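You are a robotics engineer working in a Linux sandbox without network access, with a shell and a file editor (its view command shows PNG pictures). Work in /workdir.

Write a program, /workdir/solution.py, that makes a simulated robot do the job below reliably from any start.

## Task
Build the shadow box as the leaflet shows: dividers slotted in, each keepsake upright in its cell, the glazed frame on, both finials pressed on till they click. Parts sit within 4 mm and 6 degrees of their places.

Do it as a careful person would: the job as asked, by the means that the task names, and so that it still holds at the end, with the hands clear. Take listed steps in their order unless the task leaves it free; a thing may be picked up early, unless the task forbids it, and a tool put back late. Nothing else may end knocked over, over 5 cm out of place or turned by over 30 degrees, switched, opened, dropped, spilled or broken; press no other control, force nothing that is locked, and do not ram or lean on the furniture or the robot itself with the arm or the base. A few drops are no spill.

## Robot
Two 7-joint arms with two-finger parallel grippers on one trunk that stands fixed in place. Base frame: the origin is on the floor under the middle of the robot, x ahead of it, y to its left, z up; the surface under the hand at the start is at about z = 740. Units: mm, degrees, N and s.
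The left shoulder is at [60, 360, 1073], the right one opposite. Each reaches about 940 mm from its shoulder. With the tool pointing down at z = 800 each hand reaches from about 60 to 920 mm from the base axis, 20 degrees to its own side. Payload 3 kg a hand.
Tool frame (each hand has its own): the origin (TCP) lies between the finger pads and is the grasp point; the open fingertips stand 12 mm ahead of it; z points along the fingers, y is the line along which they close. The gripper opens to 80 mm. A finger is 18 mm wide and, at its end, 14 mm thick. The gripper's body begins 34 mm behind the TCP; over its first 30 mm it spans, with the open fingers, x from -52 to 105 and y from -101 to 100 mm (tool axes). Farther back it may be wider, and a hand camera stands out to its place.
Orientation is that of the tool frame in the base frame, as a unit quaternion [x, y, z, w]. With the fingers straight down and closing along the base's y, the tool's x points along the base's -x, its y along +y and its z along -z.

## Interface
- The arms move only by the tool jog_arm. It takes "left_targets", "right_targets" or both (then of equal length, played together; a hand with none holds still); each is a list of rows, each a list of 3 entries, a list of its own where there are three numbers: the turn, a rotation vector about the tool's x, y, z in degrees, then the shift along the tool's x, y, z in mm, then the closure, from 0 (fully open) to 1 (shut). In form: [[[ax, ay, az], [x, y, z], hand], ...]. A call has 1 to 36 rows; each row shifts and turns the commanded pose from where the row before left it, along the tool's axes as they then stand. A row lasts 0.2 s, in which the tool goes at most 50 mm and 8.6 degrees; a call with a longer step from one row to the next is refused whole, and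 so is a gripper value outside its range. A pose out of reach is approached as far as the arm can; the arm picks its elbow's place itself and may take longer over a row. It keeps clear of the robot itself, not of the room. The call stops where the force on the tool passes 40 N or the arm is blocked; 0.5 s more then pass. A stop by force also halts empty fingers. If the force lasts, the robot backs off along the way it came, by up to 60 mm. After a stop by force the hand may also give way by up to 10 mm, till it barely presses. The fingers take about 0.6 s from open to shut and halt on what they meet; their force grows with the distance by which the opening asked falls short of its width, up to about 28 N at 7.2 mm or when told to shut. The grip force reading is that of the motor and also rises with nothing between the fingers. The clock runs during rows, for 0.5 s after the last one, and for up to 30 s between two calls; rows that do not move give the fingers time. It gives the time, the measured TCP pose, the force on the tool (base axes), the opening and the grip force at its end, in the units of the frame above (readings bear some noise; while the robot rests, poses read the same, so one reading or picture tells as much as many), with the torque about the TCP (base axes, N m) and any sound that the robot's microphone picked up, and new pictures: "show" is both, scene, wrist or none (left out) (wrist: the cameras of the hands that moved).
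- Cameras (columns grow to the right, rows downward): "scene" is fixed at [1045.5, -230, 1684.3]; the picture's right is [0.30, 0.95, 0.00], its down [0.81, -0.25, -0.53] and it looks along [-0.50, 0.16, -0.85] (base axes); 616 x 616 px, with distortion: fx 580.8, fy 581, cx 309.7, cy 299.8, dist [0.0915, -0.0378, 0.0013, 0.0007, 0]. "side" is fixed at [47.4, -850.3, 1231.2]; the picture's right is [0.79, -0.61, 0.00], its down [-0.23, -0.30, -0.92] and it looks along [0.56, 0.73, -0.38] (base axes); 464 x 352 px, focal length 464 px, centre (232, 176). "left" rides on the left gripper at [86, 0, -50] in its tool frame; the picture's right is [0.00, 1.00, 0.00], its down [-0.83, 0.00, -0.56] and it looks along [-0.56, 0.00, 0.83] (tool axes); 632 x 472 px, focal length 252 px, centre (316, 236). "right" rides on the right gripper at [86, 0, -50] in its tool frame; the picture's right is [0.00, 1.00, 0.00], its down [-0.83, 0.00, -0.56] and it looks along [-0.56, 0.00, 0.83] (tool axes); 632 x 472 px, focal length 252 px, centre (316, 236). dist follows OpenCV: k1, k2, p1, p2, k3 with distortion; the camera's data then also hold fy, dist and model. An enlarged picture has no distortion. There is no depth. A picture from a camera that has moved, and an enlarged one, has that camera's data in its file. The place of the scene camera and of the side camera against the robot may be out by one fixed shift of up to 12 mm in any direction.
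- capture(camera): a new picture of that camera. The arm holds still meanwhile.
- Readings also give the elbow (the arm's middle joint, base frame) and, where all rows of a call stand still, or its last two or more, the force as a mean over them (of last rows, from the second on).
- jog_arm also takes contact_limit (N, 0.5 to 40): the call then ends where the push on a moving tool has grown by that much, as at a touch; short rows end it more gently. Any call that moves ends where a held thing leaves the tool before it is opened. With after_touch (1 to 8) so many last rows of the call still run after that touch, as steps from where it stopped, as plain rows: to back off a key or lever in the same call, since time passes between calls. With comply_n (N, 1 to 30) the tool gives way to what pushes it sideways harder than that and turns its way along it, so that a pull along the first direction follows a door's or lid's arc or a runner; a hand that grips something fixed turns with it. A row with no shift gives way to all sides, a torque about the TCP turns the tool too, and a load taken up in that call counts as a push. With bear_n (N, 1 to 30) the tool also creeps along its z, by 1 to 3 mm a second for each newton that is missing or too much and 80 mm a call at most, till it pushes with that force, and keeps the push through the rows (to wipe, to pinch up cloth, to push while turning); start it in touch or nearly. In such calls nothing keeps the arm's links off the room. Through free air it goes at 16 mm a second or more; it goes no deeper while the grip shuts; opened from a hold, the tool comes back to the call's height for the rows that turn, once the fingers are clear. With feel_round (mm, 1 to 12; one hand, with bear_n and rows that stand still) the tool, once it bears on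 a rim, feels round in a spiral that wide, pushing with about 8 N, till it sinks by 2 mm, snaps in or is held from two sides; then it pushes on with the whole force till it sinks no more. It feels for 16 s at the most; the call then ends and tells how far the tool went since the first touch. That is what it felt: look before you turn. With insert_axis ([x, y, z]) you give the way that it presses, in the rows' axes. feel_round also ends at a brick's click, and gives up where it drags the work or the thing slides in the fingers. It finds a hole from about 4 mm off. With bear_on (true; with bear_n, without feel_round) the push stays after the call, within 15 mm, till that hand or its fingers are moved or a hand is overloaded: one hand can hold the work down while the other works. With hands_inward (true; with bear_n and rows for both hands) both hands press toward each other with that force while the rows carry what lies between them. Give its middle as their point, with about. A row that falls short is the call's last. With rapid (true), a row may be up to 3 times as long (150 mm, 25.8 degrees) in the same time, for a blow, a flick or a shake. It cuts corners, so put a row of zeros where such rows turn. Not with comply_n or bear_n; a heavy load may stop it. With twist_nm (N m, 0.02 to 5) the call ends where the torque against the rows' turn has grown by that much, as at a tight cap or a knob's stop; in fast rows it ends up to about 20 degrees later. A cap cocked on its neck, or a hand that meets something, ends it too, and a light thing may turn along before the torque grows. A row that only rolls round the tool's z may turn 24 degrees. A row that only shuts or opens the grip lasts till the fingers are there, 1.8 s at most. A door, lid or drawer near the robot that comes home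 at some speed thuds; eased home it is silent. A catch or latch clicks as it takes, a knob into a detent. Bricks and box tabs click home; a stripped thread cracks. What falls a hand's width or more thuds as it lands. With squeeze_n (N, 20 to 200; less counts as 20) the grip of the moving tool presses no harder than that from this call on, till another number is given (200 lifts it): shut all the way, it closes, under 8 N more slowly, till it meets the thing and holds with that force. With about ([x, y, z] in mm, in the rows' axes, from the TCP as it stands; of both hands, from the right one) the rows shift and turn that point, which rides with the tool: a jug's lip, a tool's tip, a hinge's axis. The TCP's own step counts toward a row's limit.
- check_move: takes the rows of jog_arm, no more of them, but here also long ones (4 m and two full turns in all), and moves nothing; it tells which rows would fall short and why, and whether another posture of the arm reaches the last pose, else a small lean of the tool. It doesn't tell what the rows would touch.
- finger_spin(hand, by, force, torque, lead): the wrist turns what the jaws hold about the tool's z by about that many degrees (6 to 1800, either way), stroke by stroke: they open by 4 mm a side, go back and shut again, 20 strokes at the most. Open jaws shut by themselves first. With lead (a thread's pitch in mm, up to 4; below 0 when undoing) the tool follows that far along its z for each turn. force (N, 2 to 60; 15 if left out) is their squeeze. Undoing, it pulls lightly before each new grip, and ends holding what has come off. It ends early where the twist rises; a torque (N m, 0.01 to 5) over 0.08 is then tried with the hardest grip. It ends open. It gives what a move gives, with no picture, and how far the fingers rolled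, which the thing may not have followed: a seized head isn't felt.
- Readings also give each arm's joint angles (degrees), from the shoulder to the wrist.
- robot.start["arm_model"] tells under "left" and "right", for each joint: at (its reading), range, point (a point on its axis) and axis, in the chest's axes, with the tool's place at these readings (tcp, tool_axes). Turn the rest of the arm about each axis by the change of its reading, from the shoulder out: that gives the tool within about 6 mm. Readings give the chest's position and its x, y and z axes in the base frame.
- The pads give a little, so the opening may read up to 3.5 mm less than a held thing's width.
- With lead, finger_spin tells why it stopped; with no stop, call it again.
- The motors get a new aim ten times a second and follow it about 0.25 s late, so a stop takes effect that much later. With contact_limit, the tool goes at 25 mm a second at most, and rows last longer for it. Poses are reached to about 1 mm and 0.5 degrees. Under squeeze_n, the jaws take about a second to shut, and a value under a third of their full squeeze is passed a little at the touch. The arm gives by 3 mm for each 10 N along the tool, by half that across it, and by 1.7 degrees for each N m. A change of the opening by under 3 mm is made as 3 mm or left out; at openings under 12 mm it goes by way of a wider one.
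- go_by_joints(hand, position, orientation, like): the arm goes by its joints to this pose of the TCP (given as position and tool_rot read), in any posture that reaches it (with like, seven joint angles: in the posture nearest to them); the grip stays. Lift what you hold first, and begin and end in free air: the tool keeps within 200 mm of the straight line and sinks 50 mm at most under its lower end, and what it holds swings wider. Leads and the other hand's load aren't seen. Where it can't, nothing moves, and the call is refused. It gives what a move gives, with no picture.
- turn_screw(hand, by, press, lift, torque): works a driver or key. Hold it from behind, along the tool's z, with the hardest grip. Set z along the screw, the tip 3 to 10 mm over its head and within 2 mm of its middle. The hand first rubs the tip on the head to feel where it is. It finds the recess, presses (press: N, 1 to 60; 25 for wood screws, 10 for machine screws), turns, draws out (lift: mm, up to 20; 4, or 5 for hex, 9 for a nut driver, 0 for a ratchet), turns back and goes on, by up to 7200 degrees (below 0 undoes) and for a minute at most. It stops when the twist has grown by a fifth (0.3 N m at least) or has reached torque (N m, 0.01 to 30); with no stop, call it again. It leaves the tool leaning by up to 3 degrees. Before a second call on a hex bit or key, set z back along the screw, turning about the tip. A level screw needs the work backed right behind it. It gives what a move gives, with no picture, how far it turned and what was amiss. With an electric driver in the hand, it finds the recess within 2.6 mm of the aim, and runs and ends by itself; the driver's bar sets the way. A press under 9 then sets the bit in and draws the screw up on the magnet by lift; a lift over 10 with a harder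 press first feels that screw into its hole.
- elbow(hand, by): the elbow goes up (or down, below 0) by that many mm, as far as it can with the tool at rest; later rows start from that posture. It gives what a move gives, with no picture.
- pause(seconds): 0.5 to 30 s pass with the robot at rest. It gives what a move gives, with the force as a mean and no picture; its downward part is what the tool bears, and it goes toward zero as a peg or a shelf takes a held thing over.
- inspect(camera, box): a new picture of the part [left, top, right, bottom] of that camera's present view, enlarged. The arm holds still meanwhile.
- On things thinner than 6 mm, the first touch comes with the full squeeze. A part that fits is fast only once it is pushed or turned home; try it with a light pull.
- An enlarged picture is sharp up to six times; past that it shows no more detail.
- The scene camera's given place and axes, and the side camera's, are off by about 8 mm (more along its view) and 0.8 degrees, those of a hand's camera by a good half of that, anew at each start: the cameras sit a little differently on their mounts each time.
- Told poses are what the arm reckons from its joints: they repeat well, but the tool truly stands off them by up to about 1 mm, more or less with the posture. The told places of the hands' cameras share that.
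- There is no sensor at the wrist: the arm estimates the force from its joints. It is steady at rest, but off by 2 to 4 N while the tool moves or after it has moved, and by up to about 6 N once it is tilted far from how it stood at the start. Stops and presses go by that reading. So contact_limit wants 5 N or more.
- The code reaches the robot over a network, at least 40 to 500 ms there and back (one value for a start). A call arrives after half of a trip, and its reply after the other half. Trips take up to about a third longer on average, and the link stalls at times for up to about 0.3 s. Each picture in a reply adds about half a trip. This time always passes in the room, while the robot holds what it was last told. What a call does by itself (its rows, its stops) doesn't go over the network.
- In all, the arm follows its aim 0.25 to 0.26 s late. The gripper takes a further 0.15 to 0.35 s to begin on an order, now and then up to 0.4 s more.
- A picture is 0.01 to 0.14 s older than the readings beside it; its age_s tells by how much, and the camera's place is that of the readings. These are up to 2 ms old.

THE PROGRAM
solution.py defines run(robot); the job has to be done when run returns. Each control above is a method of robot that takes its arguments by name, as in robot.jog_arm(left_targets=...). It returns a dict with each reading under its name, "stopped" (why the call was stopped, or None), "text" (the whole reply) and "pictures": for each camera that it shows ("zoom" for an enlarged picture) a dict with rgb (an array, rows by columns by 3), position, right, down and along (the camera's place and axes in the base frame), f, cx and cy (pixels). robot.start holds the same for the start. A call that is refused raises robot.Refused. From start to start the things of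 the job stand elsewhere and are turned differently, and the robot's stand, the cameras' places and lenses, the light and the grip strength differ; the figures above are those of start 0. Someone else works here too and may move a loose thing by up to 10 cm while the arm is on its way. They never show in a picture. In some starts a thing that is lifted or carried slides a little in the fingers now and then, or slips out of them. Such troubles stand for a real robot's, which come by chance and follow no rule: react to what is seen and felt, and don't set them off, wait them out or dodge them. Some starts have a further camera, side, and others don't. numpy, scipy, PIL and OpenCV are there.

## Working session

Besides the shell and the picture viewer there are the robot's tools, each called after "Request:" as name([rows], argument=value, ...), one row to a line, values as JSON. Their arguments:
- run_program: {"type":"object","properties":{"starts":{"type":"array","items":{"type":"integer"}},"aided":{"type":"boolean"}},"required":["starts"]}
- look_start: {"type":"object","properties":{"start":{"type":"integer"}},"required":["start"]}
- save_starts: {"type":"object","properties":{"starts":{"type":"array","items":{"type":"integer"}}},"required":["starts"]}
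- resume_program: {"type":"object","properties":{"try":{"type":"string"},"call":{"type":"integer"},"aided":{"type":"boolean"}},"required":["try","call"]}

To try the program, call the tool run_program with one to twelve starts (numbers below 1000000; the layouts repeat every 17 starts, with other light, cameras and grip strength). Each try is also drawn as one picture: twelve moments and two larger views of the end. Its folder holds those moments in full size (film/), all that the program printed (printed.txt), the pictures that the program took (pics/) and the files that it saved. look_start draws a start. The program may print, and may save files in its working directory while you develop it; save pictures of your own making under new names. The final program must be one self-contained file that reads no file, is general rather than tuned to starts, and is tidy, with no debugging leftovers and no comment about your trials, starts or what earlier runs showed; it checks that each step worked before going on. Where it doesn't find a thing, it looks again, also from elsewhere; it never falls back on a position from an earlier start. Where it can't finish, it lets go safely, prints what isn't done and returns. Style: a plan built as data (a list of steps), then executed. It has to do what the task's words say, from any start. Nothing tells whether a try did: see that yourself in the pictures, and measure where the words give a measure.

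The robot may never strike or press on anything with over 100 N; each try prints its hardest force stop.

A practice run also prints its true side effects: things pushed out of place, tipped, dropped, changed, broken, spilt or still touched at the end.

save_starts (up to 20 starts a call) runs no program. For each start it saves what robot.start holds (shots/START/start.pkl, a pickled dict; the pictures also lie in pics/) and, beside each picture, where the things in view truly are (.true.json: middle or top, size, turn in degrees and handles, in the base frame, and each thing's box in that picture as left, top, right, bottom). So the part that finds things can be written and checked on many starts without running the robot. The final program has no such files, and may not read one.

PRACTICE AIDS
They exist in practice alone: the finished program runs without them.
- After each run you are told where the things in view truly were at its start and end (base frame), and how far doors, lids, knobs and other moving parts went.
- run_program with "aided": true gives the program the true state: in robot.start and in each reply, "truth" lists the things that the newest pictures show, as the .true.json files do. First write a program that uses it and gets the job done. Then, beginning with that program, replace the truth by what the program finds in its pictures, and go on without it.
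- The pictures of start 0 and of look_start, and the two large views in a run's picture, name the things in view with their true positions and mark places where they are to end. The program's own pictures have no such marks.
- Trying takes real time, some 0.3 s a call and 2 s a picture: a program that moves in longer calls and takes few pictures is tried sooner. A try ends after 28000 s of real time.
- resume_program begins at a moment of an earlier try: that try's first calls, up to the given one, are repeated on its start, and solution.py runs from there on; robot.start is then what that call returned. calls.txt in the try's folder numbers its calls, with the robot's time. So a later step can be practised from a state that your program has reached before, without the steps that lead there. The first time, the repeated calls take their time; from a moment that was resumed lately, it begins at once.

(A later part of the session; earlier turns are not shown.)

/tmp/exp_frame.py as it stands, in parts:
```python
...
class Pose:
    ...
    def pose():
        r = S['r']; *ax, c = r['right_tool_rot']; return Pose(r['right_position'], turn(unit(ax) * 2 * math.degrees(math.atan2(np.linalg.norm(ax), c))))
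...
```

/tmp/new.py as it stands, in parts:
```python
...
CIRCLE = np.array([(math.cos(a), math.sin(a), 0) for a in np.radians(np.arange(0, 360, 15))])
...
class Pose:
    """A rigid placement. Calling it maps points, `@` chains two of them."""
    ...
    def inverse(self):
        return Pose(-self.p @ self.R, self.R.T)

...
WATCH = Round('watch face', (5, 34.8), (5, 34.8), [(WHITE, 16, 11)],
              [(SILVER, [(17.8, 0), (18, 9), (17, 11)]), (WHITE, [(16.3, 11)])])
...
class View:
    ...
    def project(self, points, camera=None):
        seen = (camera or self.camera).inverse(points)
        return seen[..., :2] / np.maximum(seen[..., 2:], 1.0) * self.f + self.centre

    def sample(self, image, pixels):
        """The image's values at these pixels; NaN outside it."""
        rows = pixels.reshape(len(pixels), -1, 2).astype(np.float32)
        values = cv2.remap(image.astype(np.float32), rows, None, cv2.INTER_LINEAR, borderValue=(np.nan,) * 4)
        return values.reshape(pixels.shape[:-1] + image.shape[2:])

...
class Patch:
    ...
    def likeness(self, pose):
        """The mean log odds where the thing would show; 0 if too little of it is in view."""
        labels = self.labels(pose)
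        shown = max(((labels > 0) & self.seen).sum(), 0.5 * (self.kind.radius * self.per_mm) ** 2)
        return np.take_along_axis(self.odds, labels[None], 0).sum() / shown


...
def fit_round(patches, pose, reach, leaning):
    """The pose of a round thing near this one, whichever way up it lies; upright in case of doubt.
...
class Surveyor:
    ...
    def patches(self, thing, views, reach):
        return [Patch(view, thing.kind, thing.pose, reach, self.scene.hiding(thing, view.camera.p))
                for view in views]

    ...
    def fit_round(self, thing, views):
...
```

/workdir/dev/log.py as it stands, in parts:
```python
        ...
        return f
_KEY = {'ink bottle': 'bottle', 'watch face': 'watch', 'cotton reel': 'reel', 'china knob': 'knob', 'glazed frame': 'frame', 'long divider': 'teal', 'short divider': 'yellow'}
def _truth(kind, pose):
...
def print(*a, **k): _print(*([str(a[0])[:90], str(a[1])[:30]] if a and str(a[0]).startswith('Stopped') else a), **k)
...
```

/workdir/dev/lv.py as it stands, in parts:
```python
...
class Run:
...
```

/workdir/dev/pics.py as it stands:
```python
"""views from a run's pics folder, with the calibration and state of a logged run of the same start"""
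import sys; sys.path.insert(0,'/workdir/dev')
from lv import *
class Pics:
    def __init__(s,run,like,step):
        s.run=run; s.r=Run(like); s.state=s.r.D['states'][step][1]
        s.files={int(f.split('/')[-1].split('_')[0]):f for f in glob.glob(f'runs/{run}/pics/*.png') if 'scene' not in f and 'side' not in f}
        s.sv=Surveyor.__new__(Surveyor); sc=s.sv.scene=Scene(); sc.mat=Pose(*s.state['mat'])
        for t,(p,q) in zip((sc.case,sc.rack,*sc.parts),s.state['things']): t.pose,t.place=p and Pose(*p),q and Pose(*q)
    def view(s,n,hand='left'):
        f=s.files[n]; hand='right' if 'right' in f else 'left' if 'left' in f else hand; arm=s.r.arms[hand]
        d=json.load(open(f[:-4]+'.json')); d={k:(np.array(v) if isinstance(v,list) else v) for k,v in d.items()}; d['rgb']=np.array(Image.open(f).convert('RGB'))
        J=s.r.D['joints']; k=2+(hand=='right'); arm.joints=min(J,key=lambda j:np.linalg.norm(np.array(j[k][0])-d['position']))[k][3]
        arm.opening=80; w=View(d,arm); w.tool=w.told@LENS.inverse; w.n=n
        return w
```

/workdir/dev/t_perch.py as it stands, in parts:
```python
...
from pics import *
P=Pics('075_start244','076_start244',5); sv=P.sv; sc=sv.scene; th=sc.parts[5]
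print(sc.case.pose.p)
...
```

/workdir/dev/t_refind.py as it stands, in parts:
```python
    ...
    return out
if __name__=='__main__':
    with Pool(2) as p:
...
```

View /tmp/a.png

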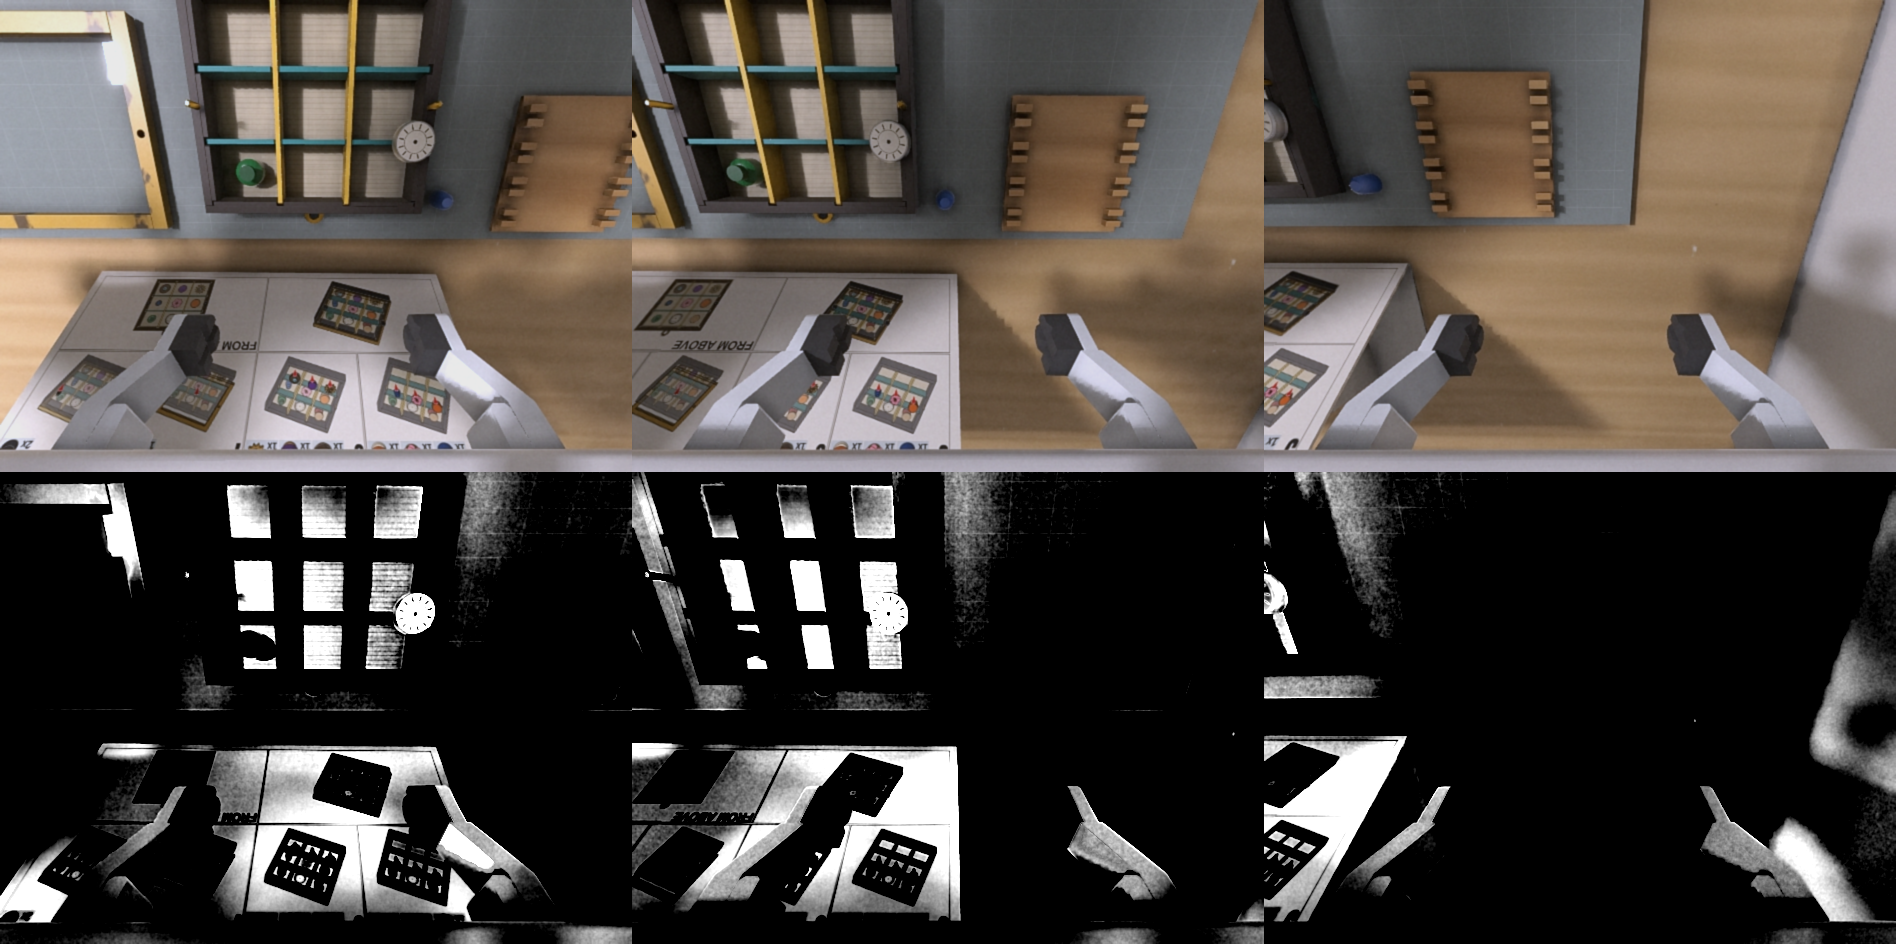

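```bash
cd /workdir; cat > dev/t_hub.py <<'E'
import sys; sys.path.insert(0,'/workdir/dev')
from pics import *
def hub(view,pose):
    hub,dial=(view.sample(view.raw.mean(2),view.project(pose(np.vstack([CIRCLE*r for r in radii])+Z*11))) for radii in ((0,1,2,3),(6,8)))
    return hub.min()/np.percentile(dial,20)
def one(name):
    cv2.setNumThreads(1)
    try: r=Run(name,recal=False)
    except Exception as e: return []
    out=[]
    for f in r.D['fits']:
        if f['kind']=='watch face' and all(n in r.recs for n in f['views']):
            try: vs=[r.view(n) for n in f['views']]
            except Exception: continue
            p=Pose(*f['end']); t=[t for v in vs for t in (v.truth or []) if 'watch' in t['name']]
            err=min((np.linalg.norm(p(WATCH.middle)-x['centre']) for x in t),default=-1)
            out.append((name,f['views'][0],round(p.tilt),round(err,1),np.array([hub(v,p) for v in vs])))
    return out
if __name__=='__main__':
    names=[d.split('/')[1] for d in sorted(glob.glob('runs/0[4-7]*/log.pkl'))]
    with Pool(2) as p: res=sum(p.map(one,names,1),[])
    good=[x for x in res if x[3]<4]
    print(len(res),len(good),'best view',np.percentile([np.nanmin(x[4]) for x in good],[50,90,99,100]),'median view',np.percentile([np.nanmedian(x[4]) for x in good],[50,90,99,100]))
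    for x in sorted(res,key=lambda x:-np.nanmin(x[4]))[:14]: print(x)
    P=Pics('075_start244','076_start244',5); sv=P.sv; sc=sv.scene; th=sc.parts[5]; th.astray=True
    zs=[n for n in sorted(P.files) if 'zoom' in P.files[n] and n>473]
    vs=[P.view(n) for n in zs]; vs=[v for v in vs if v.f>450]
    def aim(v):
        ray=v.told.R@np.r_[(v.size/2-v.centre)/v.f,1]; return v.told.p+ray*(759.5-v.told.p[2])/ray[2]
    i=0
    while i<len(vs)-2:
        g=vs[i:i+3]
        if g[2].n-g[0].n<7 and max(np.linalg.norm(aim(v)-aim(g[1])) for v in g)<22:
            i+=3; m=aim(g[1])
            if (np.abs(sc.case.pose.inverse(m)[:2])>100).any(): continue
            th.pose=Pose(m-WATCH.middle); ps=sv.patches(th,g,12); p=fit_round(ps,th.pose,12,lambda near:[])
            print(g[0].n,p(WATCH.middle).round(),round(p.tilt),np.array([q.likeness(p) for q in ps]),'hub',np.array([hub(v,p) for v in g]))
        else: i+=1
E
timeout 560 python dev/t_hub.py 2>&1 | grep -v Warn | tail -60
```

```text
  print(len(res),len(good),'best view',np.percentile([np.nanmin(x[4]) for x in good],[50,90,99,100]),'median view',np.percentile([np.nanmedian(x[4]) for x in good],[50,90,99,100]))
  for x in sorted(res,key=lambda x:-np.nanmin(x[4]))[:14]: print(x)
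228 153 best view [nan nan nan nan] median view [nan nan nan nan]
('042_start170', 334, 0, np.float64(1.1), array([0.31, 0.2 , 0.28], dtype=float32))
('042_start170', 361, 115, np.float64(95.0), array([nan, nan, nan], dtype=float32))
('042_start171', 1369, 118, np.float64(1.4), array([1.3 , 1.34, 1.28], dtype=float32))
('042_start173', 719, 48, np.float64(3.1), array([1.1 , 1.07, 1.01], dtype=float32))
('042_start171', 1599, 70, np.float64(418.4), array([1.  , 1.  , 1.01], dtype=float32))
('042_start171', 1606, 115, np.float64(44.9), array([1.  , 1.  , 1.05], dtype=float32))
('042_start171', 1446, 79, np.float64(40.0), array([1.  , 1.  , 0.99], dtype=float32))
('042_start173', 882, 50, np.float64(3.3), array([1.12, 1.07, 0.99], dtype=float32))
('042_start171', 1590, 14, np.float64(170.3), array([0.99, 0.99,  nan], dtype=float32))
('042_start173', 733, 101, np.float64(318.4), array([0.99, 0.99, 0.99], dtype=float32))
('042_start171', 1322, 51, np.float64(8.7), array([0.98, 1.06, 2.44], dtype=float32))
('042_start173', 1044, 59, np.float64(3.7), array([1.06, 1.1 , 0.98], dtype=float32))
('042_start173', 678, 55, np.float64(3.2), array([1.04, 1.07, 0.96], dtype=float32))
('042_start173', 965, 7, np.float64(146.4), array([1.89, 0.96, 0.96], dtype=float32))
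475 [517. 134. 750.] 115 [0. 0. 0.] hub [nan nan nan]
532 [429.  27. 757.] 13 [1.96 0.78 1.88] hub [0.93 0.93 0.95]
549 [432.  29. 760.] 4 [1.45 0.51 1.87] hub [0.98 0.93 0.94]
564 [429.  27. 757.] 3 [1.93 0.55 1.83] hub [0.91 0.92 0.96]
620 [430.  27. 757.] 6 [1.74 0.78 1.7 ] hub [0.95 0.93 0.97]
627 [484.  23. 749.] 4 [1.24 0.33 0.3 ] hub [0.93 0.93 0.92]
634 [557.  23. 750.] 8 [1.5  0.81 1.38] hub [0.3  0.92 0.92]
735 [426. -44. 762.] 28 [1.84 1.57 1.56] hub [0.93 0.92 0.94]
747 [549. -44. 759.] 10 [1.77 0.68 1.05] hub [0.96 0.91 0.9 ]
754 [490. -43. 759.] 11 [2.02 0.92 1.36] hub [0.91 0.9  0.97]
769 [488. -46. 760.] 90 [1.19 0.23 0.78] hub [0.9  0.94 0.93]
783 [492. -37. 758.] 11 [2.21 0.45 1.79] hub [0.92 0.92 0.92]
836 [429.  27. 756.] 9 [2.27 0.79 1.69] hub [0.96 0.94 0.96]
851 [432.  25. 759.] 14 [2.27 0.98 1.38] hub [0.95 0.95 0.97]
898 [431.  25. 760.] 15 [2.06 0.53 1.38] hub [0.96 0.96 0.97]
905 [435. -43. 754.] 20 [1.84 0.43 1.51] hub [0.95 0.93 0.94]
913 [500.  45. 731.] 97 [0.13 0.8  1.04] hub [0.91 0.92 0.9 ]
999 [557.  30. 750.] 7 [0.54 0.49 1.86] hub [0.32 0.95 0.97]
1006 [550. -44. 758.] 8 [1.72 0.63 1.01] hub [0.93 0.91 0.92]
1013 [490. -43. 759.] 11 [1.93 0.89 1.42] hub [0.91 0.91 0.97]
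1028 [487. -47. 760.] 100 [0.93 0.45 1.5 ] hub [0.91 0.92 0.93]
1075 [429.  26. 756.] 7 [2.02 0.71 1.59] hub [0.93 0.92 0.98]
1082 [483.  24. 751.] 6 [1.07 0.54 0.58] hub [0.94 0.92 0.93]
1089 [558.  24. 752.] 17 [1.58 1.47 1.73] hub [0.91 0.91 0.91]
1104 [556.  25. 756.] 14 [0.58 1.98 1.47] hub [0.97 0.93 0.93]
1118 [556.  23. 751.] 32 [1.99 1.75 0.92] hub [0.99 0.91 0.88]
1174 [432.  27. 758.] 17 [1.9  0.21 1.22] hub [0.93 0.95 0.95]
1181 [499.  -0. 562.] 16 [-0.04  0.06  0.  ] hub [ nan 0.94  nan]
1188 [553.  25. 754.] 4 [1.66 0.42 1.24] hub [0.94 0.88 0.86]
1282 [550. -43. 757.] 4 [1.61 0.11 0.88] hub [0.91 0.89 0.92]
1289 [427. -43. 762.] 26 [1.66 1.56 1.55] hub [0.93 0.92 0.95]
1303 [490. -43. 759.] 11 [1.82 0.92 1.39] hub [0.91 0.89 0.95]
1317 [489. -44. 759.] 168 [1.75 0.87 1.5 ] hub [0.92 0.93 0.92]
1364 [432.  25. 759.] 13 [1.99 0.13 1.11] hub [0.95 0.93 0.97]
1371 [556.  24. 754.] 11 [1.57 1.5  1.65] hub [0.94 0.94 0.93]
1378 [484.  27. 756.] 3 [2.23 0.89 1.41] hub [0.94 0.95 0.97]
1467 [550. -44. 759.] 7 [1.8  0.63 1.01] hub [0.93 0.91 0.92]
1474 [427. -43. 762.] 25 [1.61 1.62 1.66] hub [0.92 0.93 0.93]
1481 [489. -46. 761.] 89 [1.17 0.21 0.78] hub [0.92 0.92 0.9 ]
1495 [491. -38. 761.] 4 [2.2  0.94 1.71] hub [0.95 0.92 0.92]
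```

```bash
cd /workdir; ls; wc -l src/*; cmp solution.py final_075.py && echo same; ls runs 2>/dev/null | tail -5
```

```text
dev
final_063.py
final_075.py
pics
runs
shots
solution.py
src
start0
truth_all.txt
view
   16 src/p0_head.py
   83 src/p1_geometry.py
  256 src/p2_things.py
  199 src/p3_vision.py
  125 src/p4_round.py
   88 src/p5_search.py
  158 src/p6_arm.py
  329 src/p7_scene.py
  365 src/p8_looking.py
  391 src/p9_build.py
 2010 total
same
076_start246
076_start247
076_start248
076_start253
076_start254
```

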